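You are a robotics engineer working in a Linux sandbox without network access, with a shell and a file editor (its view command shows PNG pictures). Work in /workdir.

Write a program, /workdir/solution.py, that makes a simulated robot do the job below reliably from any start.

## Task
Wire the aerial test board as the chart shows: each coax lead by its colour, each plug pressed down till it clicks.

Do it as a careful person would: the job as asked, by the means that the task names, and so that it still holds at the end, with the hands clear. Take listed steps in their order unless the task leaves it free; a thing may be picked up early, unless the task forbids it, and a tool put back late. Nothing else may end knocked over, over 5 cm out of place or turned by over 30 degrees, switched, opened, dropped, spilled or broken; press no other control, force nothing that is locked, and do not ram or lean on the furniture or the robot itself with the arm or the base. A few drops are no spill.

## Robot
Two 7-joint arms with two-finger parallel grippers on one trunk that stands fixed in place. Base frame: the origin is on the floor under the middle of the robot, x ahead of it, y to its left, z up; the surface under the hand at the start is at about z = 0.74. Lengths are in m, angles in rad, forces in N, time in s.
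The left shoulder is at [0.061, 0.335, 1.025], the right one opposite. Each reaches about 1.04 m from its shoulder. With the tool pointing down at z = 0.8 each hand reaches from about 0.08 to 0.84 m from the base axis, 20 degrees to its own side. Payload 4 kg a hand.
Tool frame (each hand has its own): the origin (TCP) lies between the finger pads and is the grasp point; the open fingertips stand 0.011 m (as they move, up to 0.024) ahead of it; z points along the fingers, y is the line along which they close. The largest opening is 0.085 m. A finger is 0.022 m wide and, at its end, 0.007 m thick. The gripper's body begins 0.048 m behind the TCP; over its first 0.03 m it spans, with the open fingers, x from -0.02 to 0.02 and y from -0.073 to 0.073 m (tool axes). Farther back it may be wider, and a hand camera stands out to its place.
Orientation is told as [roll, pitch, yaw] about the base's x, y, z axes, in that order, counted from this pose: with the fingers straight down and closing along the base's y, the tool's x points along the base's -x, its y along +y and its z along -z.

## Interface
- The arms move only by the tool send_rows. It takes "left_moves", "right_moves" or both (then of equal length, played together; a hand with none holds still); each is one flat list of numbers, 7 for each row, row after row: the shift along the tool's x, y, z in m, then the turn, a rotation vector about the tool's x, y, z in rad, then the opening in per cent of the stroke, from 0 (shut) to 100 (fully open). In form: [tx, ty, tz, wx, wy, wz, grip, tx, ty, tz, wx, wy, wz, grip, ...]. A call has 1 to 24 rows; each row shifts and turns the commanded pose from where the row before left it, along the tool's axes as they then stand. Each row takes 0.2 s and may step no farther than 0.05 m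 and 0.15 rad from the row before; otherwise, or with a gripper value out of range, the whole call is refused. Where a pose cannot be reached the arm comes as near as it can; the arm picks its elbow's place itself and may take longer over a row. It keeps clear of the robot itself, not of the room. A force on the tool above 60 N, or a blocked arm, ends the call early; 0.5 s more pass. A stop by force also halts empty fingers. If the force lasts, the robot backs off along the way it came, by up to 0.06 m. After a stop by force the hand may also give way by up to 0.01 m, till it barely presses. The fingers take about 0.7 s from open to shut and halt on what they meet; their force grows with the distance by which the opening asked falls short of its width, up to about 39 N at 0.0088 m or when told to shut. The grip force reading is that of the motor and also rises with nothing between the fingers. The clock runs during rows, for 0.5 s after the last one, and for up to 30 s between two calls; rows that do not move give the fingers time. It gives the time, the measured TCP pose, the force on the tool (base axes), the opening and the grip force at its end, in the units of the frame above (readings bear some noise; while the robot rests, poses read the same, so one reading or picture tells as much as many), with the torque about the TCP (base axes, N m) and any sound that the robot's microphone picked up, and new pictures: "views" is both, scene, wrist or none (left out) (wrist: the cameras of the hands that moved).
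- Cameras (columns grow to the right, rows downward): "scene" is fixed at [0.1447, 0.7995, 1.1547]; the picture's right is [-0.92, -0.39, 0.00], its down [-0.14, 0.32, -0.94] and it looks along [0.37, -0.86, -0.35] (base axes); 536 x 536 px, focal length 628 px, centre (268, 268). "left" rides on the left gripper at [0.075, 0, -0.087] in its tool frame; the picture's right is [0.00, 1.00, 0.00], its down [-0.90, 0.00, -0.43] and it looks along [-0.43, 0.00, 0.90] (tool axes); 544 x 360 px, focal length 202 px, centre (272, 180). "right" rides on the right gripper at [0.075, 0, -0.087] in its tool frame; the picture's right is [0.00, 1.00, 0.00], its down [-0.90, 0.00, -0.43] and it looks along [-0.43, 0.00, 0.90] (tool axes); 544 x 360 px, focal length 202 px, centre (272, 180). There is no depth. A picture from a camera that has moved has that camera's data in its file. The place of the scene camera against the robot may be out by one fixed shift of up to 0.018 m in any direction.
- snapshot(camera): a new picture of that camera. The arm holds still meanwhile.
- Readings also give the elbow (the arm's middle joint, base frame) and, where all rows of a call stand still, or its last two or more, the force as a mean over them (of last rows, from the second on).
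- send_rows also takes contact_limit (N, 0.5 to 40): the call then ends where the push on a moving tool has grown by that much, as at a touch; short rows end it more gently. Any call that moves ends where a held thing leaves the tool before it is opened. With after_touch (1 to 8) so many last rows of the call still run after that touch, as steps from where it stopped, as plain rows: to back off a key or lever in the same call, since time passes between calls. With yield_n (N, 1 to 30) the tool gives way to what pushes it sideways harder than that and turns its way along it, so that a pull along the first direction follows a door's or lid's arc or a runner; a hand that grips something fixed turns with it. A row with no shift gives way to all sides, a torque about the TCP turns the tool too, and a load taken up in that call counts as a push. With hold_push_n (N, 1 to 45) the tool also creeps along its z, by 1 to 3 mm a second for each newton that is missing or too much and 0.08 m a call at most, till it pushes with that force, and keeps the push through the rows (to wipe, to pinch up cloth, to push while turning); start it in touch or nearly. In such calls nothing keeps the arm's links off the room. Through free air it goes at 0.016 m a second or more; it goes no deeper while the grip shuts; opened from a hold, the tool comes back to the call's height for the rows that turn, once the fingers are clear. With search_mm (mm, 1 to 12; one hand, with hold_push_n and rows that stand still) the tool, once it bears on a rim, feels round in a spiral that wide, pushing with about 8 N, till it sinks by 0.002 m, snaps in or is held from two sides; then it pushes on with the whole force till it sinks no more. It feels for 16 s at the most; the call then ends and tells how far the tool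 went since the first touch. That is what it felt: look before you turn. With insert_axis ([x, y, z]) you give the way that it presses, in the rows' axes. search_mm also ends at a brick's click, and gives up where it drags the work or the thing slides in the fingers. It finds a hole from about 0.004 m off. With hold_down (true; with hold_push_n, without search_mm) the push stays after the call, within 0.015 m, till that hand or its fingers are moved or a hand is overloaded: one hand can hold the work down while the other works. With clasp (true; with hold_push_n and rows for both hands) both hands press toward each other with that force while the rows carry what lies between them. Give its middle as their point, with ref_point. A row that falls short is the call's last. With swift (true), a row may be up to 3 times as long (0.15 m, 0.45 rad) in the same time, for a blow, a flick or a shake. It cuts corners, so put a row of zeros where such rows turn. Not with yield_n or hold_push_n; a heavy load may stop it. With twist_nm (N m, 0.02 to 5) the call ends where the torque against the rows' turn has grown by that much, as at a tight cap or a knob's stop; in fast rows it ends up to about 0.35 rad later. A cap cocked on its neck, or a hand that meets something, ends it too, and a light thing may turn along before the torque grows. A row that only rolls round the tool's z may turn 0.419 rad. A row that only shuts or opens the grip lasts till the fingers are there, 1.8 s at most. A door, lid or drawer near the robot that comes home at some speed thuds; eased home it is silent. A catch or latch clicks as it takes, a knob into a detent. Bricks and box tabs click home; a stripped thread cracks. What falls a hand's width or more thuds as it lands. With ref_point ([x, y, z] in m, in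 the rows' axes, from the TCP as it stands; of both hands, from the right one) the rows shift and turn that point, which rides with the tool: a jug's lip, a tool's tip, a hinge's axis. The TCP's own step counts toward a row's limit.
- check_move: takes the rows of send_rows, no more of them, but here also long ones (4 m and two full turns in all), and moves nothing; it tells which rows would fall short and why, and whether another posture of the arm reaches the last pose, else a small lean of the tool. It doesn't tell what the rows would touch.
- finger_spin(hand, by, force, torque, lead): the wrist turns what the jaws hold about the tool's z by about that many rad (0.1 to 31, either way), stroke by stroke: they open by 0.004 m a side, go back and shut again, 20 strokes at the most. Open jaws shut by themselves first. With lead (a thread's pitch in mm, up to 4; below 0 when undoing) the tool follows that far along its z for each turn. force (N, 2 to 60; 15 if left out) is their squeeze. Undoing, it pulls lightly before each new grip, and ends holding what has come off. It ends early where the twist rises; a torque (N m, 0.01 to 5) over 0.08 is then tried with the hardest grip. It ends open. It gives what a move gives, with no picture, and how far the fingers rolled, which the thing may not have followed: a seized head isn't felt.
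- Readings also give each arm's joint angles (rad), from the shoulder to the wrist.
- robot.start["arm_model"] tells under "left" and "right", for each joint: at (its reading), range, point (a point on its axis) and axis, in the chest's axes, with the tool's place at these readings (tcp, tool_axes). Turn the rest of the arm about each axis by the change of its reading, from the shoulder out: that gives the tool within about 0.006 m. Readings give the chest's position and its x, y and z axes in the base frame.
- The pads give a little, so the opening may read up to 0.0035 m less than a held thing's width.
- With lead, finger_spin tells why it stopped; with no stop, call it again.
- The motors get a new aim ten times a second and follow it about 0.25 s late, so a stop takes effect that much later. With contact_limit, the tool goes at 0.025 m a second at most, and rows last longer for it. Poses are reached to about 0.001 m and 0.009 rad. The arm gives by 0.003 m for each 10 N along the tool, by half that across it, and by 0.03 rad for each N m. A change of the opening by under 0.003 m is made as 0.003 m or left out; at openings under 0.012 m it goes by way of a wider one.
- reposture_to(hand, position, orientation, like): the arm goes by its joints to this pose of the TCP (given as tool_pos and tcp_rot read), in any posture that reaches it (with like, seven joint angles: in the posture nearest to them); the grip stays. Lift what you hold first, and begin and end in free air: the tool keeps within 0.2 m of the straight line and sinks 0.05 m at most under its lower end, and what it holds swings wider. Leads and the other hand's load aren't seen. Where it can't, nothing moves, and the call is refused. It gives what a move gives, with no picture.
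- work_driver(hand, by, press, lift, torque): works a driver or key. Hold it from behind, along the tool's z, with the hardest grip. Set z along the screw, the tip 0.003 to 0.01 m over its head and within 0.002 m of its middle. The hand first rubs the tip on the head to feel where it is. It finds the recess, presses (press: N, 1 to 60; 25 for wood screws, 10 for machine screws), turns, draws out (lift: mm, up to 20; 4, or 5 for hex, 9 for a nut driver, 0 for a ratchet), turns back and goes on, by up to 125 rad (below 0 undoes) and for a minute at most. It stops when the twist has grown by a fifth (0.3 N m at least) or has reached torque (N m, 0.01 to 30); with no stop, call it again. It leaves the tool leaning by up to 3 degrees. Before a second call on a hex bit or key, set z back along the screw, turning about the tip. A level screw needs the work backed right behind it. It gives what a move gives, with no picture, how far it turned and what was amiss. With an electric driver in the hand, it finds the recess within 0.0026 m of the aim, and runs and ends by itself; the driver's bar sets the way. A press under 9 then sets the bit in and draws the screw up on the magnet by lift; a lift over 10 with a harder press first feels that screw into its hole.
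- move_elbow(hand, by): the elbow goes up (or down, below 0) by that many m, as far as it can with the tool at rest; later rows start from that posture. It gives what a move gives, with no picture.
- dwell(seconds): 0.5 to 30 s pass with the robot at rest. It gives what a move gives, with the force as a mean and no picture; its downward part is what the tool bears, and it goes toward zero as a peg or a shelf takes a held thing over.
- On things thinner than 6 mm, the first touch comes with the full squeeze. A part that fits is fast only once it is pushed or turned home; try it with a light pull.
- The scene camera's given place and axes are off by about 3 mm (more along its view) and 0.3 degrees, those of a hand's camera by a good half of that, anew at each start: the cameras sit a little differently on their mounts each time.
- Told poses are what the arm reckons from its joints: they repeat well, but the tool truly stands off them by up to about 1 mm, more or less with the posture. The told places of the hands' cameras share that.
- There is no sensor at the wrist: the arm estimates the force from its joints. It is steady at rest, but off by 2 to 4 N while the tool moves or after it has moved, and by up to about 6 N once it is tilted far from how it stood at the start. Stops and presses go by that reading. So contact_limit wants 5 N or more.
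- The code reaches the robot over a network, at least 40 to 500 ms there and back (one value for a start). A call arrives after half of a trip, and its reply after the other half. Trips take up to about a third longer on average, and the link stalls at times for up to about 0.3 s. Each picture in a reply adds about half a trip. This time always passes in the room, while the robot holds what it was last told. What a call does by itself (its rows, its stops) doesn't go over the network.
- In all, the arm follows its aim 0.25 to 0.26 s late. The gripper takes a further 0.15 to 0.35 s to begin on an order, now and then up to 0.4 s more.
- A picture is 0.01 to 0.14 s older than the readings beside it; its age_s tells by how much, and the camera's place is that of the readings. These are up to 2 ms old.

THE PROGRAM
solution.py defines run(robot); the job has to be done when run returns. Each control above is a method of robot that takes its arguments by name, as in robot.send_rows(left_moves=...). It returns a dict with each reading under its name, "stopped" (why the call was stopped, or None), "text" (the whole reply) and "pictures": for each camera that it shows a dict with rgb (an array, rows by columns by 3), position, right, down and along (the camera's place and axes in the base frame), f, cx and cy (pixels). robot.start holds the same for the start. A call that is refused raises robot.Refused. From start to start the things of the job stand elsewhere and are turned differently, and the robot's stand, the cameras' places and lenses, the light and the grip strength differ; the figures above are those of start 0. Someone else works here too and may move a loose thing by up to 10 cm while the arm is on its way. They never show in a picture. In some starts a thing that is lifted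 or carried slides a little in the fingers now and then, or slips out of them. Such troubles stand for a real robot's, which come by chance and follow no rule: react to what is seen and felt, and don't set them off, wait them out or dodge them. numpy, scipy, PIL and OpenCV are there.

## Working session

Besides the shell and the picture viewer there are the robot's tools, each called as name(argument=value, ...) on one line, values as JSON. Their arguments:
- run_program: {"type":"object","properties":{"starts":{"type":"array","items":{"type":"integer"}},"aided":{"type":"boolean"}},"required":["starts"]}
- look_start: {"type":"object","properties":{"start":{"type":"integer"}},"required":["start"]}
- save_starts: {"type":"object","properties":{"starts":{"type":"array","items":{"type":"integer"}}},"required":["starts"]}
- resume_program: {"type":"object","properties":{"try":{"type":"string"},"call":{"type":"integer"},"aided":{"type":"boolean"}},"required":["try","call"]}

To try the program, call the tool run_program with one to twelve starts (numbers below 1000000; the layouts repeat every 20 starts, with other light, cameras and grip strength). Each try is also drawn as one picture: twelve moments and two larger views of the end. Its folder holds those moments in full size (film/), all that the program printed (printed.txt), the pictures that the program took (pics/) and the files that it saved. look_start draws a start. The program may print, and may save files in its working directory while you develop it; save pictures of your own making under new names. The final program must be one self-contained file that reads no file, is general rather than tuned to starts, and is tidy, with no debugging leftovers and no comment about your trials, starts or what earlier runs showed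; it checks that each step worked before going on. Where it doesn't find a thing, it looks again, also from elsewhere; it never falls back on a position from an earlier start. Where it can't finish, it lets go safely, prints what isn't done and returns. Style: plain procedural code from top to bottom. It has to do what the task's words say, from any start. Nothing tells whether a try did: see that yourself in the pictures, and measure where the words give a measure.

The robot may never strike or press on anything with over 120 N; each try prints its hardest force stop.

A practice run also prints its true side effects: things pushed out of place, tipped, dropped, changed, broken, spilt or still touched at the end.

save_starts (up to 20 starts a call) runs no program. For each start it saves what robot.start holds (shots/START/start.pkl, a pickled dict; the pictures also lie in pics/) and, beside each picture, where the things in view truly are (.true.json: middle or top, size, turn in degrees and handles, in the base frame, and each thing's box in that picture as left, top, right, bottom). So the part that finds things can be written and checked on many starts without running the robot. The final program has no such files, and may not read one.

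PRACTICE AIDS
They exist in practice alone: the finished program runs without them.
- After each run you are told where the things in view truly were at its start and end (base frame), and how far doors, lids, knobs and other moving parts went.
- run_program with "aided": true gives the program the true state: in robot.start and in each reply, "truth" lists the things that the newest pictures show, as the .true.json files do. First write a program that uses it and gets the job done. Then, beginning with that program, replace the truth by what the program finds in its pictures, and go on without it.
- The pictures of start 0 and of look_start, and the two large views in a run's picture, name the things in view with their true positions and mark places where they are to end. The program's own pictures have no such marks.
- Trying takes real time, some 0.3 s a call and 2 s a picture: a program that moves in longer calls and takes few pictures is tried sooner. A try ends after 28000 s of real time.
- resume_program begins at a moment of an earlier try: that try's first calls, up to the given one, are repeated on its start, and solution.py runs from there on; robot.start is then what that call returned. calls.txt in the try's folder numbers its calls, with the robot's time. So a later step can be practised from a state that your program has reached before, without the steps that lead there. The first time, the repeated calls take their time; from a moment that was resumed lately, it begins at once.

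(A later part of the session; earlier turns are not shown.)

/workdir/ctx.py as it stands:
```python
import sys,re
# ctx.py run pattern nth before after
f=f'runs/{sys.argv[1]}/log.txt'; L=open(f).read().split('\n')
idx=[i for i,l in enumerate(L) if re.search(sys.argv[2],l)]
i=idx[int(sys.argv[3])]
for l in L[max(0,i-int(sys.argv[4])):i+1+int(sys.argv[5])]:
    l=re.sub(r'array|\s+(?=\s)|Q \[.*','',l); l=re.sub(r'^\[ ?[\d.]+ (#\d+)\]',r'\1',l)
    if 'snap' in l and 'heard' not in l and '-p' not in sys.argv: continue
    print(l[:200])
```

run_program(starts=[23,24,25,27,30,31,32,34,35,37,38,39], aided=true)

```text
start 23: the program ran to its end; ended at 685 s after 373 calls; force stops 0; side effects: none; picture: runs/029_start23/film.png
truly, at the start (base frame, m): yellow coax lead middle [0.445, 0.36, 0.743]; yellow coax plug middle [0.343, 0.365, 0.747], turned -81.0 degrees; yellow coax plug middle [0.35, 0.322, 0.747], turned -81.0 degrees; green coax lead middle [0.539, 0.278, 0.743]; green coax plug middle [0.44, 0.256, 0.747], turned -65.0 degrees; green coax plug middle [0.459, 0.216, 0.747], turned -65.0 degrees; red coax lead middle [0.623, 0.415, 0.743]; red coax plug middle [0.525, 0.444, 0.747], turned -94.0 degrees; red coax plug middle [0.522, 0.401, 0.747], turned -94.0 degrees; blue coax lead middle [0.397, -0.302, 0.743]; blue coax plug middle [0.313, -0.24, 0.747], turned -106.0 degrees; blue coax plug middle [0.302, -0.283, 0.747], turned -106.0 degrees; purple coax lead middle [0.58, -0.327, 0.743]; purple coax plug middle [0.493, -0.274, 0.747], turned -109.0 degrees; purple coax plug middle [0.479, -0.316, 0.747], turned -109.0 degrees; wiring chart middle [0.784, 0.045, 0.873], turned -86.0 degrees
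truly, at the end (base frame, m): yellow coax lead middle [0.492, 0.024, 0.875]; yellow coax plug middle [0.42, 0.01, 0.79], turned -99.0 degrees; yellow coax plug middle [0.55, 0.095, 0.812], turned -60.0 degrees; green coax lead middle [0.439, 0.038, 0.87]; green coax plug middle [0.42, -0.036, 0.79], turned -130.0 degrees; green coax plug middle [0.421, 0.114, 0.799], turned -74.0 degrees; red coax lead middle [0.449, -0.012, 0.868]; red coax plug middle [0.42, -0.093, 0.794], turned -130.0 degrees; red coax plug middle [0.421, 0.068, 0.8], turned -75.0 degrees; blue coax lead middle [0.487, -0.097, 0.884]; blue coax plug middle [0.42, -0.139, 0.794], turned -133.0 degrees; blue coax plug middle [0.55, -0.043, 0.812], turned -174.0 degrees; purple coax lead middle [0.476, -0.117, 0.877]; purple coax plug middle [0.42, -0.185, 0.794], turned -133.0 degrees; purple coax plug middle [0.55, -0.092, 0.812], turned 71.0 degrees
done: all leads are wired as the chart shows, and every plug has clicked

start 24: the program ran to its end; ended at 923 s after 484 calls; force stops 0; side effects: none; picture: runs/029_start24/film.png
truly, at the start (base frame, m): yellow coax lead middle [0.531, 0.175, 0.743]; yellow coax plug middle [0.443, 0.226, 0.747], turned -108.0 degrees; yellow coax plug middle [0.43, 0.185, 0.747], turned -108.0 degrees; green coax lead middle [0.385, 0.144, 0.743]; green coax plug middle [0.282, 0.131, 0.747], turned -62.0 degrees; green coax plug middle [0.302, 0.092, 0.747], turned -62.0 degrees; red coax lead middle [0.353, 0.309, 0.743]; red coax plug middle [0.251, 0.317, 0.747], turned -82.0 degrees; red coax plug middle [0.257, 0.273, 0.747], turned -82.0 degrees; blue coax lead middle [0.545, -0.465, 0.745]; blue coax plug middle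 [0.451, -0.494, 0.747], turned -61.0 degrees; blue coax plug middle [0.458, -0.52, 0.747], turned -68.0 degrees; purple coax lead middle [0.545, -0.405, 0.745]; purple coax plug middle [0.445, -0.371, 0.747], turned -99.0 degrees; purple coax plug middle [0.448, -0.413, 0.747], turned -101.0 degrees; wiring chart middle [0.748, -0.142, 0.873], turned -96.0 degrees
truly, at the end (base frame, m): yellow coax lead middle [0.442, -0.076, 0.882]; yellow coax plug middle [0.5, -0.005, 0.812], turned 133.0 degrees; yellow coax plug middle [0.37, -0.089, 0.79], turned -99.0 degrees; green coax lead middle [0.385, -0.068, 0.862]; green coax plug middle [0.37, 0.014, 0.798], turned -92.0 degrees; green coax plug middle [0.37, -0.136, 0.79], turned 58.0 degrees; red coax lead middle [0.384, -0.113, 0.87]; red coax plug middle [0.37, -0.193, 0.794], turned -139.0 degrees; red coax plug middle [0.37, -0.032, 0.798], turned -74.0 degrees; blue coax lead middle [0.445, -0.211, 0.873]; blue coax plug middle [0.37, -0.239, 0.794], turned -152.0 degrees; blue coax plug middle [0.5, -0.143, 0.812], turned -145.0 degrees; purple coax lead middle [0.443, -0.257, 0.874]; purple coax plug middle [0.37, -0.285, 0.794], turned -169.0 degrees; purple coax plug middle [0.5, -0.193, 0.812], turned -121.0 degrees
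green lead: the plug in amplifier IN did not click
green lead: the plug slipped out of the fingers
done: all leads are wired as the chart shows, and every plug has clicked

start 25: the program ran to its end; ended at 1002 s after 471 calls; force stops 0; side effects: none; picture: runs/029_start25/film.png
truly, at the start (base frame, m): yellow coax lead middle [0.45, 0.307, 0.743]; yellow coax plug middle [0.35, 0.324, 0.747], turned -87.0 degrees; yellow coax plug middle [0.352, 0.28, 0.747], turned -87.0 degrees; green coax lead middle [0.435, 0.225, 0.743]; green coax plug middle [0.335, 0.235, 0.747], turned -87.0 degrees; green coax plug middle [0.337, 0.191, 0.747], turned -87.0 degrees; red coax lead middle [0.487, 0.403, 0.743]; red coax plug middle [0.386, 0.419, 0.747], turned -86.0 degrees; red coax plug middle [0.389, 0.375, 0.747], turned -86.0 degrees; blue coax lead middle [0.457, -0.303, 0.743]; blue coax plug middle [0.356, -0.287, 0.747], turned -60.0 degrees; blue coax plug middle [0.378, -0.325, 0.747], turned -60.0 degrees; purple coax lead middle [0.6, -0.24, 0.743]; purple coax plug middle [0.498, -0.241, 0.747], turned -77.0 degrees; purple coax plug middle [0.508, -0.283, 0.747], turned -77.0 degrees; wiring chart middle [0.803, -0.07, 0.873], turned -90.0 degrees
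truly, at the end (base frame, m): yellow coax lead middle [0.519, 0.139, 0.859]; yellow coax plug middle [0.47, 0.06, 0.79], turned -112.0 degrees; yellow coax plug middle [0.6, 0.145, 0.812], turned -59.0 degrees; green coax lead middle [0.435, 0.223, 0.743]; green coax plug middle [0.336, 0.235, 0.748], turned -89.0 degrees; green coax plug middle [0.337, 0.191, 0.748], turned -87.0 degrees; red coax lead middle [0.528, 0.136, 0.859]; red coax plug middle [0.514, 0.104, 0.776], turned -21.0 degrees; red coax plug middle [0.471, 0.118, 0.798], turned -45.0 degrees; blue coax lead middle [0.549, -0.042, 0.874]; blue coax plug middle [0.47, -0.089, 0.794], turned -116.0 degrees; blue coax plug middle [0.6, 0.007, 0.812], turned 150.0 degrees; purple coax lead middle [0.545, -0.122, 0.88]; purple coax plug middle [0.6, -0.043, 0.812], turned 147.0 degrees; purple coax plug middle [0.47, -0.134, 0.794], turned 174.0 degrees
purple lead: the plug in splitter OUT 2 did not click
red lead: the plug slipped out of the fingers
red lead: the plug no longer lies where it was seen

start 27: the program ran to its end; ended at 768 s after 394 calls; force stops 0; side effects: none; picture: runs/029_start27/film.png
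truly, at the start (base frame, m): yellow coax lead middle [0.706, 0.278, 0.743]; yellow coax plug middle [0.61, 0.313, 0.747], turned -98.0 degrees; yellow coax plug middle [0.604, 0.27, 0.747], turned -98.0 degrees; green coax lead middle [0.557, 0.182, 0.743]; green coax plug middle [0.479, 0.236, 0.747], turned -125.0 degrees; green coax plug middle [0.453, 0.2, 0.747], turned -125.0 degrees; red coax lead middle [0.508, 0.446, 0.743]; red coax plug middle [0.413, 0.407, 0.747], turned -55.0 degrees; red coax plug middle [0.438, 0.371, 0.747], turned -55.0 degrees; blue coax lead middle [0.623, -0.371, 0.743]; blue coax plug middle [0.524, -0.347, 0.747], turned -91.0 degrees; blue coax plug middle [0.523, -0.391, 0.747], turned -91.0 degrees; purple coax lead middle [0.568, -0.317, 0.745]; purple coax plug middle [0.489, -0.264, 0.747], turned -123.0 degrees; purple coax plug middle [0.465, -0.3, 0.747], turned -123.0 degrees; wiring chart middle [0.857, -0.101, 0.873], turned -95.0 degrees
truly, at the end (base frame, m): yellow coax lead middle [0.598, 0.029, 0.886]; yellow coax plug middle [0.65, 0.095, 0.812], turned -97.0 degrees; yellow coax plug middle [0.52, 0.01, 0.79], turned -136.0 degrees; green coax lead middle [0.53, 0.034, 0.872]; green coax plug middle [0.52, -0.036, 0.79], turned -91.0 degrees; green coax plug middle [0.521, 0.114, 0.799], turned -75.0 degrees; red coax lead middle [0.537, -0.012, 0.87]; red coax plug middle [0.52, -0.093, 0.794], turned -100.0 degrees; red coax plug middle [0.52, 0.068, 0.798], turned -74.0 degrees; blue coax lead middle [0.597, -0.111, 0.872]; blue coax plug middle [0.521, -0.139, 0.794], turned -112.0 degrees; blue coax plug middle [0.65, -0.043, 0.812], turned -139.0 degrees; purple coax lead middle [0.601,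 -0.166, 0.863]; purple coax plug middle [0.52, -0.185, 0.794], turned -130.0 degrees; purple coax plug middle [0.65, -0.093, 0.812], turned -133.0 degrees
done: all leads are wired as the chart shows, and every plug has clicked

start 30: the program ran to its end; ended at 713 s after 361 calls; force stops 0; side effects: none; picture: runs/029_start30/film.png
truly, at the start (base frame, m): yellow coax lead middle [0.434, 0.159, 0.743]; yellow coax plug middle [0.345, 0.16, 0.747], turned -98.0 degrees; yellow coax plug middle [0.34, 0.116, 0.747], turned -98.0 degrees; green coax lead middle [0.606, 0.139, 0.743]; green coax plug middle [0.521, 0.193, 0.747], turned -112.0 degrees; green coax plug middle [0.505, 0.152, 0.747], turned -112.0 degrees; red coax lead middle [0.44, 0.286, 0.743]; red coax plug middle [0.34, 0.268, 0.747], turned -67.0 degrees; red coax plug middle [0.357, 0.227, 0.747], turned -67.0 degrees; blue coax lead middle [0.665, -0.432, 0.743]; blue coax plug middle [0.563, -0.436, 0.747], turned -76.0 degrees; blue coax plug middle [0.574, -0.478, 0.747], turned -76.0 degrees; purple coax lead middle [0.459, -0.346, 0.743]; purple coax plug middle [0.371, -0.295, 0.747], turned -108.0 degrees; purple coax plug middle [0.357, -0.337, 0.747], turned -108.0 degrees
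truly, at the end (base frame, m): yellow coax lead middle [0.591, 0.108, 0.837]; yellow coax plug middle [0.596, 0.152, 0.755], turned -1.0 degrees; yellow coax plug middle [0.6, 0.045, 0.812], turned -62.0 degrees; green coax lead middle [0.607, 0.137, 0.743]; green coax plug middle [0.52, 0.191, 0.748], turned -114.0 degrees; green coax plug middle [0.507, 0.15, 0.748], turned -112.0 degrees; red coax lead middle [0.44, 0.286, 0.743]; red coax plug middle [0.34, 0.268, 0.747], turned -67.0 degrees; red coax plug middle [0.357, 0.227, 0.747], turned -67.0 degrees; blue coax lead middle [0.541, -0.154, 0.882]; blue coax plug middle [0.47, -0.189, 0.794], turned -133.0 degrees; blue coax plug middle [0.6, -0.093, 0.812], turned -153.0 degrees; purple coax lead middle [0.521, -0.164, 0.871]; purple coax plug middle [0.47, -0.235, 0.794], turned -133.0 degrees; purple coax plug middle [0.6, -0.142, 0.812], turned 40.0 degrees; wiring chart middle [0.792, 0.004, 0.873], turned -90.0 degrees
yellow lead: the plug does not sit rightly in the fingers
yellow lead: the plug no longer lies where it was seen
yellow lead: the plug no longer lies where it was seen
yellow lead: the plug was not gripped cleanly

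start 31: the program ran to its end; ended at 1162 s after 551 calls; force stops 0; side effects: none; picture: runs/029_start31/film.png
truly, at the start (base frame, m): yellow coax lead middle [0.414, 0.275, 0.749]; yellow coax plug middle [0.323, 0.317, 0.747], turned -102.0 degrees; yellow coax plug middle [0.313, 0.274, 0.747], turned -102.0 degrees; green coax lead middle [0.558, 0.351, 0.743]; green coax plug middle [0.456, 0.353, 0.747], turned -79.0 degrees; green coax plug middle [0.465, 0.31, 0.747], turned -79.0 degrees; red coax lead middle [0.459, 0.419, 0.743]; red coax plug middle [0.357, 0.426, 0.747], turned -81.0 degrees; red coax plug middle [0.364, 0.382, 0.747], turned -81.0 degrees; blue coax lead middle [0.419, -0.232, 0.744]; blue coax plug middle [0.327, -0.21, 0.747], turned -90.0 degrees; blue coax plug middle [0.327, -0.254, 0.747], turned -90.0 degrees; purple coax lead middle [0.586, -0.252, 0.743]; purple coax plug middle [0.507, -0.188, 0.747], turned -117.0 degrees; purple coax plug middle [0.488, -0.227, 0.747], turned -117.0 degrees; wiring chart middle [0.757, 0.171, 0.873], turned -85.0 degrees
truly, at the end (base frame, m): yellow coax lead middle [0.487, 0.127, 0.874]; yellow coax plug middle [0.42, 0.11, 0.79], turned -86.0 degrees; yellow coax plug middle [0.55, 0.195, 0.812], turned -61.0 degrees; green coax lead middle [0.438, 0.136, 0.866]; green coax plug middle [0.421, 0.064, 0.79], turned -90.0 degrees; green coax plug middle [0.42, 0.214, 0.798], turned -164.0 degrees; red coax lead middle [0.448, 0.089, 0.869]; red coax plug middle [0.42, 0.007, 0.794], turned -121.0 degrees; red coax plug middle [0.42, 0.168, 0.798], turned -59.0 degrees; blue coax lead middle [0.483, 0.025, 0.892]; blue coax plug middle [0.42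, -0.039, 0.794], turned -89.0 degrees; blue coax plug middle [0.549, 0.058, 0.812], turned 92.0 degrees; purple coax lead middle [0.473, -0.015, 0.858]; purple coax plug middle [0.42, -0.085, 0.794], turned -101.0 degrees; purple coax plug middle [0.55, 0.007, 0.812], turned 114.0 degrees
done: all leads are wired as the chart shows, and every plug has clicked

start 32: the program ran to its end; ended at 754 s after 367 calls; force stops 0; side effects: none; picture: runs/029_start32/film.png
truly, at the start (base frame, m): yellow coax lead middle [0.534, 0.182, 0.743]; yellow coax plug middle [0.435, 0.206, 0.747], turned -91.0 degrees; yellow coax plug middle [0.434, 0.162, 0.747], turned -91.0 degrees; green coax lead middle [0.661, 0.138, 0.743]; green coax plug middle [0.569, 0.18, 0.747], turned -102.0 degrees; green coax plug middle [0.558, 0.137, 0.747], turned -101.0 degrees; red coax lead middle [0.51, 0.324, 0.743]; red coax plug middle [0.408, 0.314, 0.747], turned -71.0 degrees; red coax plug middle [0.422, 0.272, 0.747], turned -71.0 degrees; blue coax lead middle [0.527, -0.39, 0.745]; blue coax plug middle [0.428, -0.408, 0.748], turned -68.0 degrees; blue coax plug middle [0.444, -0.452, 0.747], turned -65.0 degrees; purple coax lead middle [0.492, -0.338, 0.745]; purple coax plug middle [0.417, -0.272, 0.747], turned -119.0 degrees; purple coax plug middle [0.394, -0.307, 0.747], turned -119.0 degrees
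truly, at the end (base frame, m): yellow coax lead middle [0.59, -0.022, 0.874]; yellow coax plug middle [0.52, -0.04, 0.79], turned -128.0 degrees; yellow coax plug middle [0.65, 0.045, 0.812], turned -59.0 degrees; green coax lead middle [0.543, -0.012, 0.868]; green coax plug middle [0.521, -0.086, 0.79], turned -116.0 degrees; green coax plug middle [0.521, 0.064, 0.798], turned -91.0 degrees; red coax lead middle [0.55, -0.062, 0.869]; red coax plug middle [0.52, -0.143, 0.794], turned -99.0 degrees; red coax plug middle [0.52, 0.018, 0.798], turned -75.0 degrees; blue coax lead middle [0.598, -0.163, 0.87]; blue coax plug middle [0.52, -0.189, 0.794], turned -126.0 degrees; blue coax plug middle [0.65, -0.093, 0.812], turned -140.0 degrees; purple coax lead middle [0.595, -0.207, 0.872]; purple coax plug middle [0.52, -0.234, 0.794], turned -128.0 degrees; purple coax plug middle [0.65, -0.143, 0.812], turned -136.0 degrees
done: all leads are wired as the chart shows, and every plug has clicked

start 34: the program ran to its end; ended at 1204 s after 625 calls; force stops 0; side effects: none; picture: runs/029_start34/film.png
truly, at the start (base frame, m): yellow coax lead middle [0.547, 0.369, 0.743]; yellow coax plug middle [0.443, 0.367, 0.747], turned -63.0 degrees; yellow coax plug middle [0.462, 0.328, 0.747], turned -63.0 degrees; green coax lead middle [0.579, 0.247, 0.743]; green coax plug middle [0.482, 0.28, 0.747], turned -96.0 degrees; green coax plug middle [0.478, 0.237, 0.747], turned -96.0 degrees; red coax lead middle [0.63, 0.407, 0.743]; red coax plug middle [0.546, 0.466, 0.747], turned -112.0 degrees; red coax plug middle [0.529, 0.425, 0.747], turned -112.0 degrees; blue coax lead middle [0.618, -0.332, 0.743]; blue coax plug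 middle [0.526, -0.288, 0.747], turned -103.0 degrees; blue coax plug middle [0.516, -0.331, 0.747], turned -103.0 degrees; purple coax lead middle [0.484, -0.223, 0.743]; purple coax plug middle [0.384, -0.245, 0.747], turned -65.0 degrees; purple coax plug middle [0.402, -0.285, 0.747], turned -65.0 degrees; wiring chart middle [0.817, -0.066, 0.873], turned -108.0 degrees
truly, at the end (base frame, m): yellow coax lead middle [0.535, 0.165, 0.785]; yellow coax plug middle [0.6, 0.144, 0.812], turned 110.0 degrees; yellow coax plug middle [0.399, 0.205, 0.748], turned 111.0 degrees; green coax lead middle [0.483, 0.08, 0.883]; green coax plug middle [0.47, 0.164, 0.798], turned 137.0 degrees; green coax plug middle [0.47, 0.014, 0.79], turned -57.0 degrees; red coax lead middle [0.484, 0.041, 0.858]; red coax plug middle [0.469, -0.042, 0.794], turned 68.0 degrees; red coax plug middle [0.47, 0.118, 0.798], turned -30.0 degrees; blue coax lead middle [0.543, -0.067, 0.877]; blue coax plug middle [0.47, -0.089, 0.794], turned -121.0 degrees; blue coax plug middle [0.601, 0.006, 0.812], turned -136.0 degrees; purple coax lead middle [0.54, -0.096, 0.874]; purple coax plug middle [0.47, -0.135, 0.794], turned -131.0 degrees; purple coax plug middle [0.6, -0.043, 0.812], turned -114.0 degrees
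red lead: the plug in splitter IN did not click

start 35: the program ran to its end; ended at 851 s after 384 calls; force stops 0; side effects: none; picture: runs/029_start35/film.png
truly, at the start (base frame, m): yellow coax lead middle [0.387, 0.226, 0.743]; yellow coax plug middle [0.295, 0.268, 0.747], turned -102.0 degrees; yellow coax plug middle [0.285, 0.225, 0.747], turned -102.0 degrees; green coax lead middle [0.512, 0.206, 0.743]; green coax plug middle [0.411, 0.23, 0.747], turned -89.0 degrees; green coax plug middle [0.415, 0.165, 0.747], turned -79.0 degrees; red coax lead middle [0.446, 0.417, 0.743]; red coax plug middle [0.344, 0.428, 0.747], turned -84.0 degrees; red coax plug middle [0.349, 0.385, 0.747], turned -84.0 degrees; blue coax lead middle [0.507, -0.463, 0.743]; blue coax plug middle [0.429, -0.397, 0.747], turned -118.0 degrees; blue coax plug middle [0.409, -0.436, 0.747], turned -118.0 degrees; purple coax lead middle [0.528, -0.322, 0.743]; purple coax plug middle [0.432, -0.29, 0.747], turned -96.0 degrees; purple coax plug middle [0.427, -0.334, 0.747], turned -96.0 degrees; wiring chart middle [0.719, -0.115, 0.873], turned -87.0 degrees
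truly, at the end (base frame, m): yellow coax lead middle [0.444, 0.022, 0.876]; yellow coax plug middle [0.37, 0.01, 0.79], turned -74.0 degrees; yellow coax plug middle [0.5, 0.095, 0.812], turned -60.0 degrees; green coax lead middle [0.388, 0.038, 0.87]; green coax plug middle [0.37, -0.036, 0.79], turned -129.0 degrees; green coax plug middle [0.37, 0.114, 0.798], turned -74.0 degrees; red coax lead middle [0.399, -0.013, 0.867]; red coax plug middle [0.371, -0.093, 0.794], turned -148.0 degrees; red coax plug middle [0.37, 0.068, 0.798], turned -81.0 degrees; blue coax lead middle [0.444, -0.109, 0.877]; blue coax plug middle [0.37, -0.139, 0.794], turned -133.0 degrees; blue coax plug middle [0.5, -0.043, 0.812], turned -144.0 degrees; purple coax lead middle [0.419, -0.11, 0.865]; purple coax plug middle [0.37, -0.185, 0.794], turned -127.0 degrees; purple coax plug middle [0.5, -0.093, 0.812], turned 79.0 degrees
done: all leads are wired as the chart shows, and every plug has clicked

start 37: the program ran to its end; ended at 1057 s after 526 calls; force stops 0; side effects: none; picture: runs/029_start37/film.png
truly, at the start (base frame, m): yellow coax lead middle [0.533, 0.3, 0.743]; yellow coax plug middle [0.434, 0.279, 0.747], turned -65.0 degrees; yellow coax plug middle [0.452, 0.239, 0.747], turned -65.0 degrees; green coax lead middle [0.519, 0.135, 0.743]; green coax plug middle [0.435, 0.188, 0.747], turned -116.0 degrees; green coax plug middle [0.415, 0.148, 0.747], turned -116.0 degrees; red coax lead middle [0.398, 0.305, 0.743]; red coax plug middle [0.299, 0.278, 0.747], turned -61.0 degrees; red coax plug middle [0.32, 0.239, 0.747], turned -62.0 degrees; blue coax lead middle [0.491, -0.415, 0.743]; blue coax plug middle [0.388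, -0.416, 0.747], turned -71.0 degrees; blue coax plug middle [0.402, -0.457, 0.747], turned -72.0 degrees; purple coax lead middle [0.573, -0.358, 0.743]; purple coax plug middle [0.474, -0.336, 0.747], turned -90.0 degrees; purple coax plug middle [0.474, -0.38, 0.747], turned -90.0 degrees; wiring chart middle [0.782, -0.067, 0.873], turned -81.0 degrees
truly, at the end (base frame, m): yellow coax lead middle [0.472, 0.041, 0.859]; yellow coax plug middle [0.42, -0.04, 0.79], turned -123.0 degrees; yellow coax plug middle [0.55, 0.045, 0.812], turned -33.0 degrees; green coax lead middle [0.441, -0.015, 0.869]; green coax plug middle [0.42, -0.086, 0.79], turned -100.0 degrees; green coax plug middle [0.42, 0.064, 0.799], turned -87.0 degrees; red coax lead middle [0.441, -0.062, 0.869]; red coax plug middle [0.421, -0.143, 0.794], turned -97.0 degrees; red coax plug middle [0.42, 0.018, 0.798], turned -74.0 degrees; blue coax lead middle [0.495, -0.158, 0.874]; blue coax plug middle [0.42, -0.189, 0.794], turned -136.0 degrees; blue coax plug middle [0.55, -0.092, 0.812], turned -137.0 degrees; purple coax lead middle [0.5, -0.214, 0.869]; purple coax plug middle [0.421, -0.235, 0.794], turned -138.0 degrees; purple coax plug middle [0.55, -0.143, 0.812], turned -105.0 degrees
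yellow lead: the plug in earth block IN did not click
done: all leads are wired as the chart shows, and every plug has clicked

start 38: the program ran to its end; ended at 792 s after 423 calls; force stops 0; side effects: none; picture: runs/029_start38/film.png
truly, at the start (base frame, m): yellow coax lead middle [0.356, 0.222, 0.743]; yellow coax plug middle [0.28, 0.289, 0.747], turned -119.0 degrees; yellow coax plug middle [0.259, 0.25, 0.747], turned -119.0 degrees; green coax lead middle [0.369, 0.131, 0.743]; green coax plug middle [0.286, 0.18, 0.747], turned -120.0 degrees; green coax plug middle [0.265, 0.142, 0.747], turned -120.0 degrees; red coax lead middle [0.448, 0.328, 0.743]; red coax plug middle [0.353, 0.366, 0.747], turned -99.0 degrees; red coax plug middle [0.346, 0.323, 0.747], turned -99.0 degrees; blue coax lead middle [0.532, -0.436, 0.743]; blue coax plug middle [0.44, -0.393, 0.747], turned -103.0 degrees; blue coax plug middle [0.43, -0.436, 0.747], turned -103.0 degrees; purple coax lead middle [0.412, -0.354, 0.743]; purple coax plug middle [0.317, -0.321, 0.747], turned -99.0 degrees; purple coax plug middle [0.31, -0.364, 0.747], turned -99.0 degrees; wiring chart middle [0.733, 0.03, 0.873], turned -85.0 degrees
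truly, at the end (base frame, m): yellow coax lead middle [0.438, -0.017, 0.874]; yellow coax plug middle [0.37, -0.04, 0.79], turned -162.0 degrees; yellow coax plug middle [0.5, 0.045, 0.812], turned -74.0 degrees; green coax lead middle [0.393, -0.016, 0.866]; green coax plug middle [0.37, -0.086, 0.79], turned -130.0 degrees; green coax plug middle [0.37, 0.064, 0.798], turned -89.0 degrees; red coax lead middle [0.399, -0.058, 0.87]; red coax plug middle [0.37, -0.143, 0.794], turned -132.0 degrees; red coax plug middle [0.37, 0.018, 0.798], turned -67.0 degrees; blue coax lead middle [0.452, -0.161, 0.878]; blue coax plug middle [0.37, -0.189, 0.794], turned -133.0 degrees; blue coax plug middle [0.5, -0.093, 0.812], turned 92.0 degrees; purple coax lead middle [0.428, -0.171, 0.875]; purple coax plug middle [0.37, -0.235, 0.794], turned -148.0 degrees; purple coax plug middle [0.5, -0.143, 0.812], turned 74.0 degrees
done: all leads are wired as the chart shows, and every plug has clicked

start 39: the program ran to its end; ended at 796 s after 375 calls; force stops 0; side effects: none; picture: runs/029_start39/film.png
truly, at the start (base frame, m): yellow coax lead middle [0.583, 0.358, 0.743]; yellow coax plug middle [0.482, 0.359, 0.747], turned -78.0 degrees; yellow coax plug middle [0.491, 0.316, 0.747], turned -78.0 degrees; green coax lead middle [0.443, 0.233, 0.743]; green coax plug middle [0.352, 0.275, 0.747], turned -106.0 degrees; green coax plug middle [0.339, 0.233, 0.747], turned -106.0 degrees; red coax lead middle [0.418, 0.411, 0.743]; red coax plug middle [0.317, 0.424, 0.747], turned -85.0 degrees; red coax plug middle [0.321, 0.38, 0.747], turned -85.0 degrees; blue coax lead middle [0.586, -0.266, 0.743]; blue coax plug middle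 [0.493, -0.307, 0.747], turned -54.0 degrees; blue coax plug middle [0.519, -0.342, 0.747], turned -54.0 degrees; purple coax lead middle [0.47, -0.236, 0.743]; purple coax plug middle [0.372, -0.209, 0.747], turned -93.0 degrees; purple coax plug middle [0.369, -0.252, 0.747], turned -93.0 degrees; wiring chart middle [0.743, -0.074, 0.873], turned -89.0 degrees
truly, at the end (base frame, m): yellow coax lead middle [0.49, 0.075, 0.876]; yellow coax plug middle [0.42, 0.06, 0.79], turned -84.0 degrees; yellow coax plug middle [0.55, 0.145, 0.812], turned -60.0 degrees; green coax lead middle [0.433, 0.077, 0.88]; green coax plug middle [0.419, 0.163, 0.798], turned 137.0 degrees; green coax plug middle [0.42, 0.014, 0.79], turned -50.0 degrees; red coax lead middle [0.448, 0.038, 0.869]; red coax plug middle [0.42, -0.043, 0.794], turned -128.0 degrees; red coax plug middle [0.42, 0.118, 0.798], turned -61.0 degrees; blue coax lead middle [0.486, -0.049, 0.883]; blue coax plug middle [0.42, -0.089, 0.794], turned -134.0 degrees; blue coax plug middle [0.55, 0.007, 0.812], turned -126.0 degrees; purple coax lead middle [0.477, -0.071, 0.877]; purple coax plug middle [0.42, -0.135, 0.794], turned -120.0 degrees; purple coax plug middle [0.55, -0.043, 0.812], turned 74.0 degrees
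done: all leads are wired as the chart shows, and every plug has clicked
```

```bash
cd /workdir; python3 pp.py -b 029 | cut -c1-220
```

```text
## 029_start23
#53 pur [r0.14 b+6 t-49 d22] R metB c10.9 45/17>135+ REF F OK-2
#333 gre [r0.15 b-10 t+48 d16] L earOUT c8.0 38/-48>0+ OK-2 !done: all leads are wired as the
## 029_start24
#310 gre L ampIN c3.9 45/26>15 land84 nat+21 F R UNCL
#349 gre REPRESS amplifier IN !plug in amplifier IN did not cli
#358 gre [r0.02 b+5 t+135 d-3] L ampIN c10.1 38/-6>-135 land126 nat+9 REF left the tool#381 !plug slipped out of the fingers
#443 gre [r0.13 b-26 t+8 d26] L earOUT c6.1 31/-118>0+ OK-0 !done: all leads are wired as the
## 029_start25
#22 pur R splOUT2 c3.7 31/12>-30 land-102 nat-18 F F F R UNCL
#73 pur REPRESS splitter OUT 2 !plug in splitter OUT 2 did not c
#328 red [r0.14 b-10 t+42 d18] L splIN c11.0 38/-54>0+ left the tool#358 F !plug slipped out of the fingers
#365 red L splIN c17.8 45/90>0- !plug no longer lies where it was
#381 red AGAIN R ampOUT c9.7 45/0>30 land102 nat+33 pop#396 OK-0
#412 red - [r0.05 b-108 t-172 d15] NONE AGAIN L ampOUT c14.0 45/15>15 land102 nat+33 pop#439 OK-0
## 029_start27
#160 yel NONE L None c0.7 8/-8>-0
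#216 yel [r0.10 b-28 t+44 d61] L earIN c8.7 45/-70>-0+ REF F OK-3
#355 gre [r0.14 b+12 t+52 d25] L earOUT c3.2 38/-44>0+ OK-1 !done: all leads are wired as the
## 029_start30
#193 yel [r0.17 b+8 t+10 d19] R earIN c2.0 45/-80>-45+ !plug does not sit rightly in the
#230 yel - AGAIN L srcOUT c2.9 45/15>45 land126 nat+24 pop#256 OK-0
#272 yel [r0.11 b-6 t+2 d25] R earIN c4.7 45/158>300+ !plug no longer lies where it was
#289 yel R earIN c9.5 31/-55>-15+ !plug no longer lies where it was
#308 yel AGAIN L srcOUT c7.3 45/45>15 land90 nat+30 pop#323 OK0
#338 yel [r0.12 b-0 t+8 d15] L earIN c9.3 38/-82>45+ !plug was not gripped cleanly
## 029_start31
#127 blu [r0.08 b+19 t+17 d19] NONE AGAIN L splOUT1 c10.4 45/-105>-105 land-102 nat-18 pop#144 OK-4 pop#161 CHECKED 2 {}
#175 blu [r0.10 b+24 t+67 d22] NONE AGAIN R splOUT1 c10.6 45/-45>-15 land-66 nat-24 pop#189 OK-0
#464 pur - - - - AGAIN R splOUT2 c7.1 45/105>135 land-126 nat+21 pop#497 F OK-10
#514 pur [r0.11 b-8 t+12 d-0] R metB c4.5 31/66>120+ F OK-4 !done: all leads are wired as the
## 029_start32
#331 gre [r0.12 b-16 t+48 d27] L earOUT c8.4 38/-60>0+ F OK-2 !done: all leads are wired as the
## 029_start34
#262 red [r0.18 b-23 t+26 d16] L splIN c11.2 38/-52>-0+ s4.0 R UNCL
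#303 red REPRESS splitter IN !plug in splitter IN did not clic
#316 red - - - AGAIN R ampOUT c9.4 45/15>30 land102 nat+33 pop#343 OK0
#359 red [r0.06 b-77 t+76 d68] - AGAIN L ampOUT c12.4 45/15>15 land102 nat+33 pop#389 OK-1
#405 red [r0.09 b-117 t+162 d16] NONE AGAIN R ampOUT c19.9 31/0>15 land126 nat+24 pop#426 OK-0
#483 gre L ampIN c9.3 38/-3>-135 land126 nat+9 pop#491 OK-2 CHECKED 8 {}
#573 yel - NONE AGAIN L srcOUT c19.7 45/15>-120 land126 nat+24 pop#595 OK-2
#613 yel - [r0.21 b+37 t+68 d-0] NONE
## 029_start35
#347 gre [r0.13 b-10 t+48 d16] L earOUT c3.4 45/-48>0+ OK-7 !done: all leads are wired as the
## 029_start37
#208 yel [r0.11 b-16 t+51 d38] L earIN c7.7 45/-51>0+ R UNCL
#278 yel REPRESS earth block IN !plug in earth block IN did not c
#290 yel - - NONE AGAIN L srcOUT c3.7 45/0>45 land120 nat+30 pop#312 F R OK25
#476 gre [r0.16 b-5 t+31 d30] L earOUT c8.7 38/-77>0+ F R OK26 !done: all leads are wired as the
## 029_start38
#381 gre [r0.16 b-7 t+30 d13] L earOUT c3.4 45/-78>0+ OK-0 !done: all leads are wired as the
## 029_start39
#329 gre [r0.10 b+50 t-28 d8] R earOUT c3.8 38/-79>0+ OK-2 !done: all leads are wired as the
```

```bash
cd /workdir && for r in 24 37; do echo "== $r"; python3 ctx.py 029_start$r UNCLICKED 0 $([ $r = 24 ] && echo 26 || echo 58) 1 | cut -c1-150 | sed 's/stopped in row.*/STOP/; s/send [lr] //; s/ G [0-9.]*//' ; done
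```

```text
== 24
#328 repo l [0.3004, 0.0911, 1.1099] [ 0. 0. 26.] F [-2.0, -0.9, -1.6] gap 0.0148 
#329 repo l [0.3188, 0.1904, 1.11] [-0. 0. 15.] F [-1.1, -0.9, -2.0] gap 0.0148 
#330 repo l [0.3185, 0.1899, 1.0098] [-0. -0. 15.] F [0.2, -1.2, -0.5] gap 0.0148 
#331 repo l [0.3714, 0.1249, 0.8873] [-0. -8. 15.] F [0.2, -1.6, -1.0] gap 0.0148 
#332 repo l [0.355, 0.0316, 0.875] [ -0. -37. 15.] F [0.7, -0.7, -1.6] gap 0.0148 
#333 repo l [0.351, 0.0083, 0.8721] [ 0. -45. 15.] F [0.5, -1.2, -1.8] gap 0.0148 
#334 repo l [0.3504, 0.0088, 0.8404] [ 0. -45. 15.] F [0.6, -1.0, -1.7] gap 0.0148 
#335 shift green [0.3681 0.0135 0.8263] [0.0015 0.8117]
#335 SLIDE 1.5
#335 OTHER [0.397 0.145 0.752] rel [ 0.0794 0.12 -0.0884] yaw -240.0 dip 18
#335 INHAND off [-0.5 0.2 1. ] dip 87 want 90
#336 [0.3509, 0.0089, 0.8289] [ 0. -45. 15.] F [0.4, -1.2, -2.6] gap 0.0148 
#337 [0.3507, 0.0082, 0.8216] [ 0. -45. 15.] F [0.3, -0.8, -0.6] gap 0.0148 STOP
#337 FEEL_ {'hold_push_n': 9, 'search_mm': 3}
#338 [0.3472, 0.0068, 0.8179] [ -0. -45. 16.] F [-1.1, -2.2, 5.3] gap 0.0148 the left tool went since the first touch: [-0.0034, -0.0012
#339 [0.3537, 0.0091, 0.8076] [ -1. -47. 16.] F [-0.7, -0.8, -1.5] gap 0.0148 STOP
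#340 shift green [0.3685 0.0132 0.803 ] [0.002 0.7214]
#340 HEIGHT 0.003 true [([0.0075, 0.0028, 0.007 ])]
#341 [0.3536, 0.0091, 0.8075] [ -0. -47. 16.] F [-0.2, -1.0, -1.9] gap 0.0228 
#341 ROCK_ amplifier IN
#342 repo l [0.3641, 0.0116, 0.8458] [ 0. -45. 15.] F [-0.4, -3.1, -2.1] gap 0.0228 
#343 [0.3638, 0.0117, 0.8457] [ 0. -45. 15.] F [-0.5, -2.4, -1.5] gap 0.0 
#344 [0.3644, 0.0091, 0.8232] [ -1. -46. 15.] F [-1.6, -4.8, 13.5] gap 0.0 
#345 [0.3642, 0.0114, 0.8239] [ -0. -45. 15.] F [-1.1, -2.2, 5.5] gap 0.0122 
#345 PRESSED off [13.4 2.9 11.8] UNCLICKED
#346 [0.3642, 0.0114, 0.8241] [ -0. -45. 15.] F [0.0, -1.8, -1.1] gap 0.0319 
== 37
#226 [0.6039, 0.1459, 0.7823] [ 0. 5. -52.] F [-0.5, -1.2, 1.4] gap 0.0148 
#227 [0.6036, 0.1462, 0.8222] [ 0. 5. -51.] F [1.5, -1.5, -0.1] gap 0.0148 
#228 INHAND off [-0.9 0.3 1.1] dip 40 want 40
#228 OTHER [0.55 0.045 0.812] rel [ 0.0456 -0.105 -0.0102] yaw -171.0 dip 89
#229 repo l [0.5942, 0.1232, 0.8995] [ -0. 0. -52.] F [1.8, -1.9, 1.2] gap 0.0148 
#230 repo l [0.5081, 0.1231, 0.9003] [ -0. 0. -31.] F [3.2, -2.4, 0.0] gap 0.0148 
#231 repo l [0.4309, 0.0204, 0.8914] [ -0. -15. -7.] F [2.4, -1.6, 0.4] gap 0.0148 
#232 repo l [0.3672, -0.0406, 0.8746] [ 0. -45. 0.] F [3.8, 0.8, 1.6] gap 0.0148 
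#233 repo l [0.4025, -0.0404, 0.8437] [ -0. -45. 0.] F [1.0, -1.7, 2.5] gap 0.0148 
#234 repo l [0.4028, -0.0409, 0.8321] [ 0. -45. 0.] F [-0.3, -0.4, 1.1] gap 0.0148 
#235 shift yellow [ 0.4211 -0.0408 0.818 ] [0.0005 0.8539]
#235 SLIDE 0.5
#235 INHAND off [0.8 0.8 0.7] dip 89 want 90
#235 OTHER [0.55 0.045 0.812] rel [ 0.1475 0.0853 -0.0201] yaw -171.0 dip 90
#236 [0.4028, -0.041, 0.8198] [ 0. -45. 0.] F [-0.1, -1.6, 3.3] gap 0.0148 
#237 [0.4028, -0.0399, 0.8105] [ 0. -45. 0.] F [2.1, -1.1, 2.4] gap 0.0148 STOP
#238 [0.404, -0.0401, 0.8088] [ -0. -46. 1.] F [2.0, -0.6, 1.8] gap 0.0148 STOP
#239 shift yellow [ 0.4211 -0.0404 0.795 ] [0. 0.8728]
#239 HEIGHT 0.005 true [([0.0019, 0.0004, 0.005 ])]
#240 [0.4029, -0.0402, 0.8086] [ 0. -45. -0.] F [2.5, -2.6, 0.1] gap 0.0237 
#240 ROCK_ earth block IN
#241 repo l [0.4149, -0.0404, 0.8377] [ 0. -45. -0.] F [2.2, -1.8, 0.1] gap 0.0237 
#242 [0.4148, -0.0406, 0.8374] [ -0. -45. 0.] F [1.9, -1.9, -0.2] gap 0.007 
#243 [0.4162, -0.042, 0.8367] [ -1. -46. 0.] F [-1.3, 1.6, 23.1] gap 0.007 
#244 [0.4149, -0.0419, 0.8363] [ -1. -46. 1.] F [1.3, 1.0, 21.6] gap 0.0067 
#245 [0.4136, -0.0418, 0.836] [ -1. -47. 0.] F [1.0, 1.1, 24.0] gap 0.0063 
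#246 [0.4116, -0.0416, 0.8353] [ -1. -47. 0.] F [2.8, 0.5, 21.5] gap 0.0056 
#247 [0.409, -0.0419, 0.8346] [ -1. -47. 1.] F [1.6, -0.4, 21.1] gap 0.0044 
#248 [0.4081, -0.0408, 0.8338] [ -1. -47. 1.] F [2.8, -2.9, 22.1] gap 0.0044 
#249 [0.4084, -0.0407, 0.8337] [ -1. -47. 1.] F [0.4, -1.8, 22.9] gap 0.0044 
#250 [0.4091, -0.0408, 0.8336] [ -1. -47. 1.] F [-1.7, -1.2, 23.7] gap 0.0044 
#251 [0.4099, -0.0409, 0.8336] [ -1. -46. 0.] F [-4.1, -1.0, 22.6] gap 0.0044 
#252 [0.4107, -0.0407, 0.8334] [ -1. -46. 0.] F [-5.7, -0.8, 22.7] gap 0.0044 
#253 [0.4115, -0.0409, 0.8333] [ -1. -46. 0.] F [-7.5, -0.5, 23.0] gap 0.0044 
#254 [0.4124, -0.0409, 0.833] [ -1. -46. 0.] F [-9.0, -1.1, 23.3] gap 0.0044 
#255 [0.4134, -0.0405, 0.8331] [ -1. -46. 0.] F [-10.2, -2.1, 22.3] gap 0.0044 
#256 [0.4133, -0.0397, 0.8331] [ -1. -46. 0.] F [-6.7, -3.1, 23.2] gap 0.0044 
#257 [0.4132, -0.0396, 0.8332] [ -1. -46. 0.] F [-5.3, -2.6, 23.1] gap 0.0044 
#258 [0.4129, -0.0391, 0.8333] [ -1. -46. 1.] F [-2.8, -4.2, 22.6] gap 0.0044 
#259 [0.4122, -0.0383, 0.8336] [ -1. -47. 1.] F [0.0, -3.7, 22.6] gap 0.0044 
#260 [0.4113, -0.0378, 0.8334] [ -1. -47. 1.] F [1.4, -3.2, 24.2] gap 0.0044 
#261 [0.4103, -0.0374, 0.8332] [ -1. -47. 1.] F [3.2, -1.9, 22.8] gap 0.0041 
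#262 [0.4091, -0.0373, 0.833] [ -1. -47. 1.] F [4.4, -1.7, 22.9] gap 0.0041 
#263 [0.4079, -0.0376, 0.833] [ -1. -47. 1.] F [5.1, -0.7, 23.1] gap 0.0041 
#264 [0.4072, -0.0399, 0.8331] [ -1. -47. 1.] F [3.6, -0.6, 22.0] gap 0.0041 
#265 [0.4068, -0.0418, 0.8328] [ -1. -47. 1.] F [2.7, -0.2, 22.5] gap 0.0044 
#266 [0.4074, -0.0427, 0.8326] [ -1. -47. 1.] F [0.0, -0.5, 22.5] gap 0.0044 
#267 [0.408, -0.0431, 0.8323] [ -1. -46. 0.] F [-1.1, -0.6, 22.7] gap 0.0044 
#268 [0.4092, -0.0433, 0.8322] [ -1. -46. 0.] F [-3.1, 0.0, 23.0] gap 0.0044 
#269 [0.41, -0.0432, 0.8317] [ -1. -46. 0.] F [-4.2, 0.3, 23.1] gap 0.0044 
#270 [0.4112, -0.0429, 0.832] [ -1. -46. 0.] F [-5.6, -0.3, 21.9] gap 0.0044 
#271 [0.4126, -0.0433, 0.8318] [ -1. -46. 0.] F [-7.4, 0.9, 24.2] gap 0.0044 
#272 [0.4137, -0.0429, 0.8318] [ -1. -46. 0.] F [-8.9, 0.6, 23.4] gap 0.0041 
#273 [0.4148, -0.0426, 0.8316] [ -1. -45. 0.] F [-10.6, 0.8, 23.5] gap 0.0041 
#274 [0.4207, -0.0387, 0.83] [ 0. -45. 0.] F [1.4, -1.1, 6.3] gap 0.0133 
#274 PRESSED off [17.9 1.7 25.9] UNCLICKED
#275 [0.4197, -0.0388, 0.8282] [ 0. -45. 0.] F [1.6, -0.6, 1.3] gap 0.0229 
```

```bash
cd /workdir && F='s/stopped in row.*/STOP/; s/send [lr] //; s/ G [0-9.]*//'; python3 ctx.py 029_start37 UNCLICKED 0 0 24 | cut -c1-150 | sed "$F"; echo == 25; python3 ctx.py 029_start25 UNCLICKED 0 42 1 | cut -c1-170 | sed "$F"; echo == 34;  python3 ctx.py 029_start34 UNCLICKED 0 22 1 | cut -c1-170 | sed "$F"
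```

```text
#274 PRESSED off [17.9 1.7 25.9] UNCLICKED
#275 [0.4197, -0.0388, 0.8282] [ 0. -45. 0.] F [1.6, -0.6, 1.3] gap 0.0229 
#276 [0.3876, -0.0391, 0.8599] [ 0. -45. 0.] F [3.2, -1.3, -1.1] gap 0.0229 
#277 [0.3595, -0.0382, 0.9483] [ -0. -45. 0.] F [0.7, -1.9, -0.1] gap 0.0229 
#278 [0.3595, -0.0383, 0.9481] [ -0. -45. 0.] F [0.6, -2.1, -0.2] gap 0.0851 
#278 === SEAT yellow real 371
#278 REPRESS earth block IN
#279 repo l [0.3976, 0.2288, 1.1525] [ 42. -39. -5.] F [2.1, -3.0, 0.1] gap 0.0851 
#280 repo l [0.2801, 0.4002, 1.1704] [0. 0. 0.] F [-0.2, -4.0, 2.0] gap 0.0851 
#281 repo r [0.3407, -0.2069, 1.1645] [-10. -18. -10.] F [-0.1, -0.5, 0.8] gap 0.0847 
#282 repo r [0.3184, -0.0102, 1.1093] [ -3. -34. -15.] F [0.7, -0.5, -0.7] gap 0.0847 
#283 repo r [0.3749, 0.0056, 0.8937] [ -0. -45. -45.] F [0.4, 1.3, 0.5] gap 0.0847 
#284 [0.3804, 0.0004, 0.8868] [ -0. -45. -45.] F [0.1, 0.7, -0.1] gap 0.0318 
#285 [0.4149, -0.0344, 0.8375] [ -0. -45. -45.] F [2.5, -1.2, -0.4] gap 0.0318 
#286 shift yellow [ 0.4211 -0.0404 0.795 ] [0.016 0.0005]
#286 HEIGHT None true []
#287 [0.4149, -0.0344, 0.8375] [ -0. -45. -45.] F [2.4, -1.2, -0.3] gap 0.0318 
#288 [0.3916, -0.0113, 0.8696] [ -0. -45. -45.] F [1.2, -0.9, -1.9] gap 0.0318 
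#289 [0.3719, 0.0083, 0.9576] [ -0. -45. -45.] F [0.6, -1.3, 0.0] gap 0.0318 
#290 [0.3718, 0.0084, 0.9575] [ -0. -45. -45.] F [0.3, -1.4, 0.1] gap 0.0847 
#290 PRINT yellow lead: the plug in earth block IN did not click
#290 === SEAT yellow real 379
#291 repo r [0.3638, -0.1762, 1.1452] [-14. -28. -25.] F [0.2, -0.4, -0.9] gap 0.0847 
#292 repo r [0.2801, -0.3598, 1.1703] [ 0. 0. -0.] F [0.5, -0.4, 1.3] gap 0.0847 
== 25
#46 repo r [0.4524, -0.1238, 0.8291] [ 0. -59. -30.] F [-3.5, 0.4, 1.2] gap 0.0148 
#47 shift purple [ 0.4695 -0.1337 0.8213] [-0.0015 0.9102]
#47 SLIDE -1.5
#47 INHAND off [-0.2 -0.7 -3.1] dip 81 want 90
#47 OTHER [ 0.444 -0.274 0.758] rel [ 0.0676 -0.1344 -0.0711] yaw -137.0 dip 39
#48 [0.452, -0.1243, 0.8158] [ 0. -59. -30.] F [-4.5, -1.9, 0.2] gap 0.0148 
#49 [0.4524, -0.1244, 0.8109] [ 0. -59. -30.] F [-4.0, -1.5, 2.3] gap 0.0148 STOP
#49 FEEL_ {'hold_push_n': 9, 'search_mm': 3}
#50 [0.4501, -0.1237, 0.8105] [ -0. -60. -31.] F [-3.9, -4.9, 9.9] gap 0.0148 the right tool went since the first touch: [-0.002, 0.0008, -0.0003] 
#51 [0.449, -0.1206, 0.8263] [ 0. -59. -29.] F [-4.0, -1.0, 0.8] gap 0.0148 
#52 repo r [0.4528, -0.1238, 0.83] [ 0. -59. -30.] F [-5.3, -0.3, 0.1] gap 0.0148 
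#53 shift purple [ 0.4699 -0.1337 0.8222] [-0.002 0.9095]
#53 SLIDE -2.0
#53 INHAND off [ 0.2 -0. -3.8] dip 81 want 90
#53 OTHER [ 0.444 -0.274 0.758] rel [ 0.0673 -0.1346 -0.072 ] yaw -137.0 dip 39
#54 [0.4528, -0.1242, 0.8149] [ 0. -59. -30.] F [-4.2, -1.4, 1.4] gap 0.0148 
#55 [0.4527, -0.124, 0.8103] [ 0. -59. -30.] F [-4.6, -2.2, 1.6] gap 0.0148 STOP
#55 FEEL_ {'hold_push_n': 9, 'search_mm': 5}
#56 [0.4525, -0.1154, 0.8042] [ 0. -60. -28.] F [-4.0, -0.6, 1.7] gap 0.0148 the right tool went since the first touch: [-0.0002, 0.0085, -0.0061] | stopped
#57 [0.4529, -0.1159, 0.8239] [ 0. -60. -28.] F [-3.9, -1.2, -0.7] gap 0.0148 
#58 repo r [0.4522, -0.124, 0.8298] [ -0. -59. -30.] F [-2.7, -0.6, 0.4] gap 0.0148 
#59 shift purple [ 0.4693 -0.134 0.822 ] [-0.002 0.9158]
#59 SLIDE -2.0
#59 INHAND off [ 0.3 0. -4.3] dip 81 want 90
#59 OTHER [ 0.444 -0.274 0.758] rel [ 0.068 -0.134 -0.0718] yaw -136.0 dip 39
#60 [0.4526, -0.1242, 0.8144] [ -0. -59. -30.] F [-3.5, -1.4, 0.4] gap 0.0148 
#61 [0.4529, -0.1244, 0.8104] [ -0. -59. -30.] F [-3.7, -1.4, 1.1] gap 0.0148 STOP
#61 FEEL_ {'hold_push_n': 9, 'search_mm': 8}
#62 [0.4463, -0.1217, 0.8041] [ 0. -60. -29.] F [-3.6, -1.6, 1.2] gap 0.0148 the right tool went since the first touch: [-0.0065, 0.0027, -0.0059] | stopped
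#63 [0.4458, -0.1211, 0.8039] [ 0. -61. -30.] F [-4.5, -0.5, 2.0] gap 0.0148 STOP
#64 shift purple [ 0.4696 -0.1342 0.799 ] [-0.0005 0.8884]
#64 HEIGHT 0.0055 true [([-0.0096, 0.0052, 0.004 ])]
#65 [0.4465, -0.1221, 0.803] [ 0. -60. -30.] F [-3.8, -1.6, 1.1] gap 0.0237 
#65 ROCK_ splitter OUT 2
#66 repo r [0.4534, -0.1245, 0.8389] [ -0. -59. -30.] F [-3.6, -1.1, -0.7] gap 0.0237 
#67 [0.4534, -0.1244, 0.8387] [ -0. -59. -30.] F [-3.6, -1.3, -0.6] gap 0.0 
#68 [0.4535, -0.124, 0.8162] [ 0. -60. -30.] F [-6.0, -1.0, 11.5] gap 0.0 
#69 [0.4536, -0.1248, 0.8162] [ -0. -59. -30.] F [-4.2, -1.7, 5.4] gap 0.012 
#69 PRESSED off [ 1.1 -0.5 14.4] UNCLICKED
#70 [0.4535, -0.1245, 0.8164] [ -0. -59. -30.] F [-4.7, -1.2, -0.1] gap 0.032 
== 34
#285 repo l [0.3989, 0.0486, 0.8954] [ 0. -7. -9.] F [-0.4, -1.6, -0.4] gap 0.0148 
#286 repo l [0.4068, -0.0126, 0.8785] [ 0. -37. -3.] F [-1.3, -0.5, 0.1] gap 0.0148 
#287 repo l [0.431, -0.0436, 0.8577] [ 0. -52. -0.] F [0.3, -1.2, -0.4] gap 0.0148 
#288 repo l [0.4507, -0.0431, 0.8441] [ 0. -52. -0.] F [0.5, -0.4, 0.8] gap 0.0148 
#289 repo l [0.4499, -0.0435, 0.8329] [ 0. -52. -0.] F [0.1, 0.5, 0.8] gap 0.0148 
#290 shift red [ 0.4691 -0.0435 0.8219] [0.004 0.8287]
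#290 SLIDE 4.0
#290 INHAND off [-0.1 0.5 4.8] dip 83 want 90
#290 OTHER [0.47 0.118 0.798] rel [ 0.019 0.1616 -0.0349] yaw -150.0 dip 89
#291 [0.4502, -0.0432, 0.8238] [ 0. -52. -0.] F [-0.4, 1.2, 0.4] gap 0.0148 
#292 [0.451, -0.0438, 0.8149] [ 0. -52. -0.] F [0.3, -0.5, 2.1] gap 0.0148 STOP
#293 [0.4524, -0.0441, 0.8131] [ -1. -54. 1.] F [-2.1, -0.9, 1.8] gap 0.0148 STOP
#294 shift red [ 0.4698 -0.0433 0.799 ] [0.0005 0.8306]
#294 HEIGHT 0.0045000000000000005 true [([ 0.0052, -0.0007, 0.006 ])]
#295 [0.4524, -0.0441, 0.8131] [ -1. -54. 1.] F [-1.5, -0.9, 1.1] gap 0.0231 
#295 ROCK_ splitter IN
#296 repo l [0.4615, -0.0429, 0.8405] [ 0. -52. 0.] F [-0.6, -0.3, 0.8] gap 0.0237 
#297 [0.4616, -0.0429, 0.8405] [ 0. -52. 0.] F [-0.6, -0.3, 0.9] gap 0.0 
#298 [0.4615, -0.0436, 0.8117] [ 0. -52. 0.] F [-0.4, 0.1, 1.8] gap 0.0 
#299 [0.4614, -0.0437, 0.8078] [ 0. -52. 0.] F [-1.0, 0.4, 2.3] gap 0.012 
#299 PRESSED off [10.8 -0.4 2.8] UNCLICKED
#300 [0.4614, -0.0437, 0.8078] [ 0. -52. 0.] F [-1.0, 0.4, 2.3] gap 0.0227 
```

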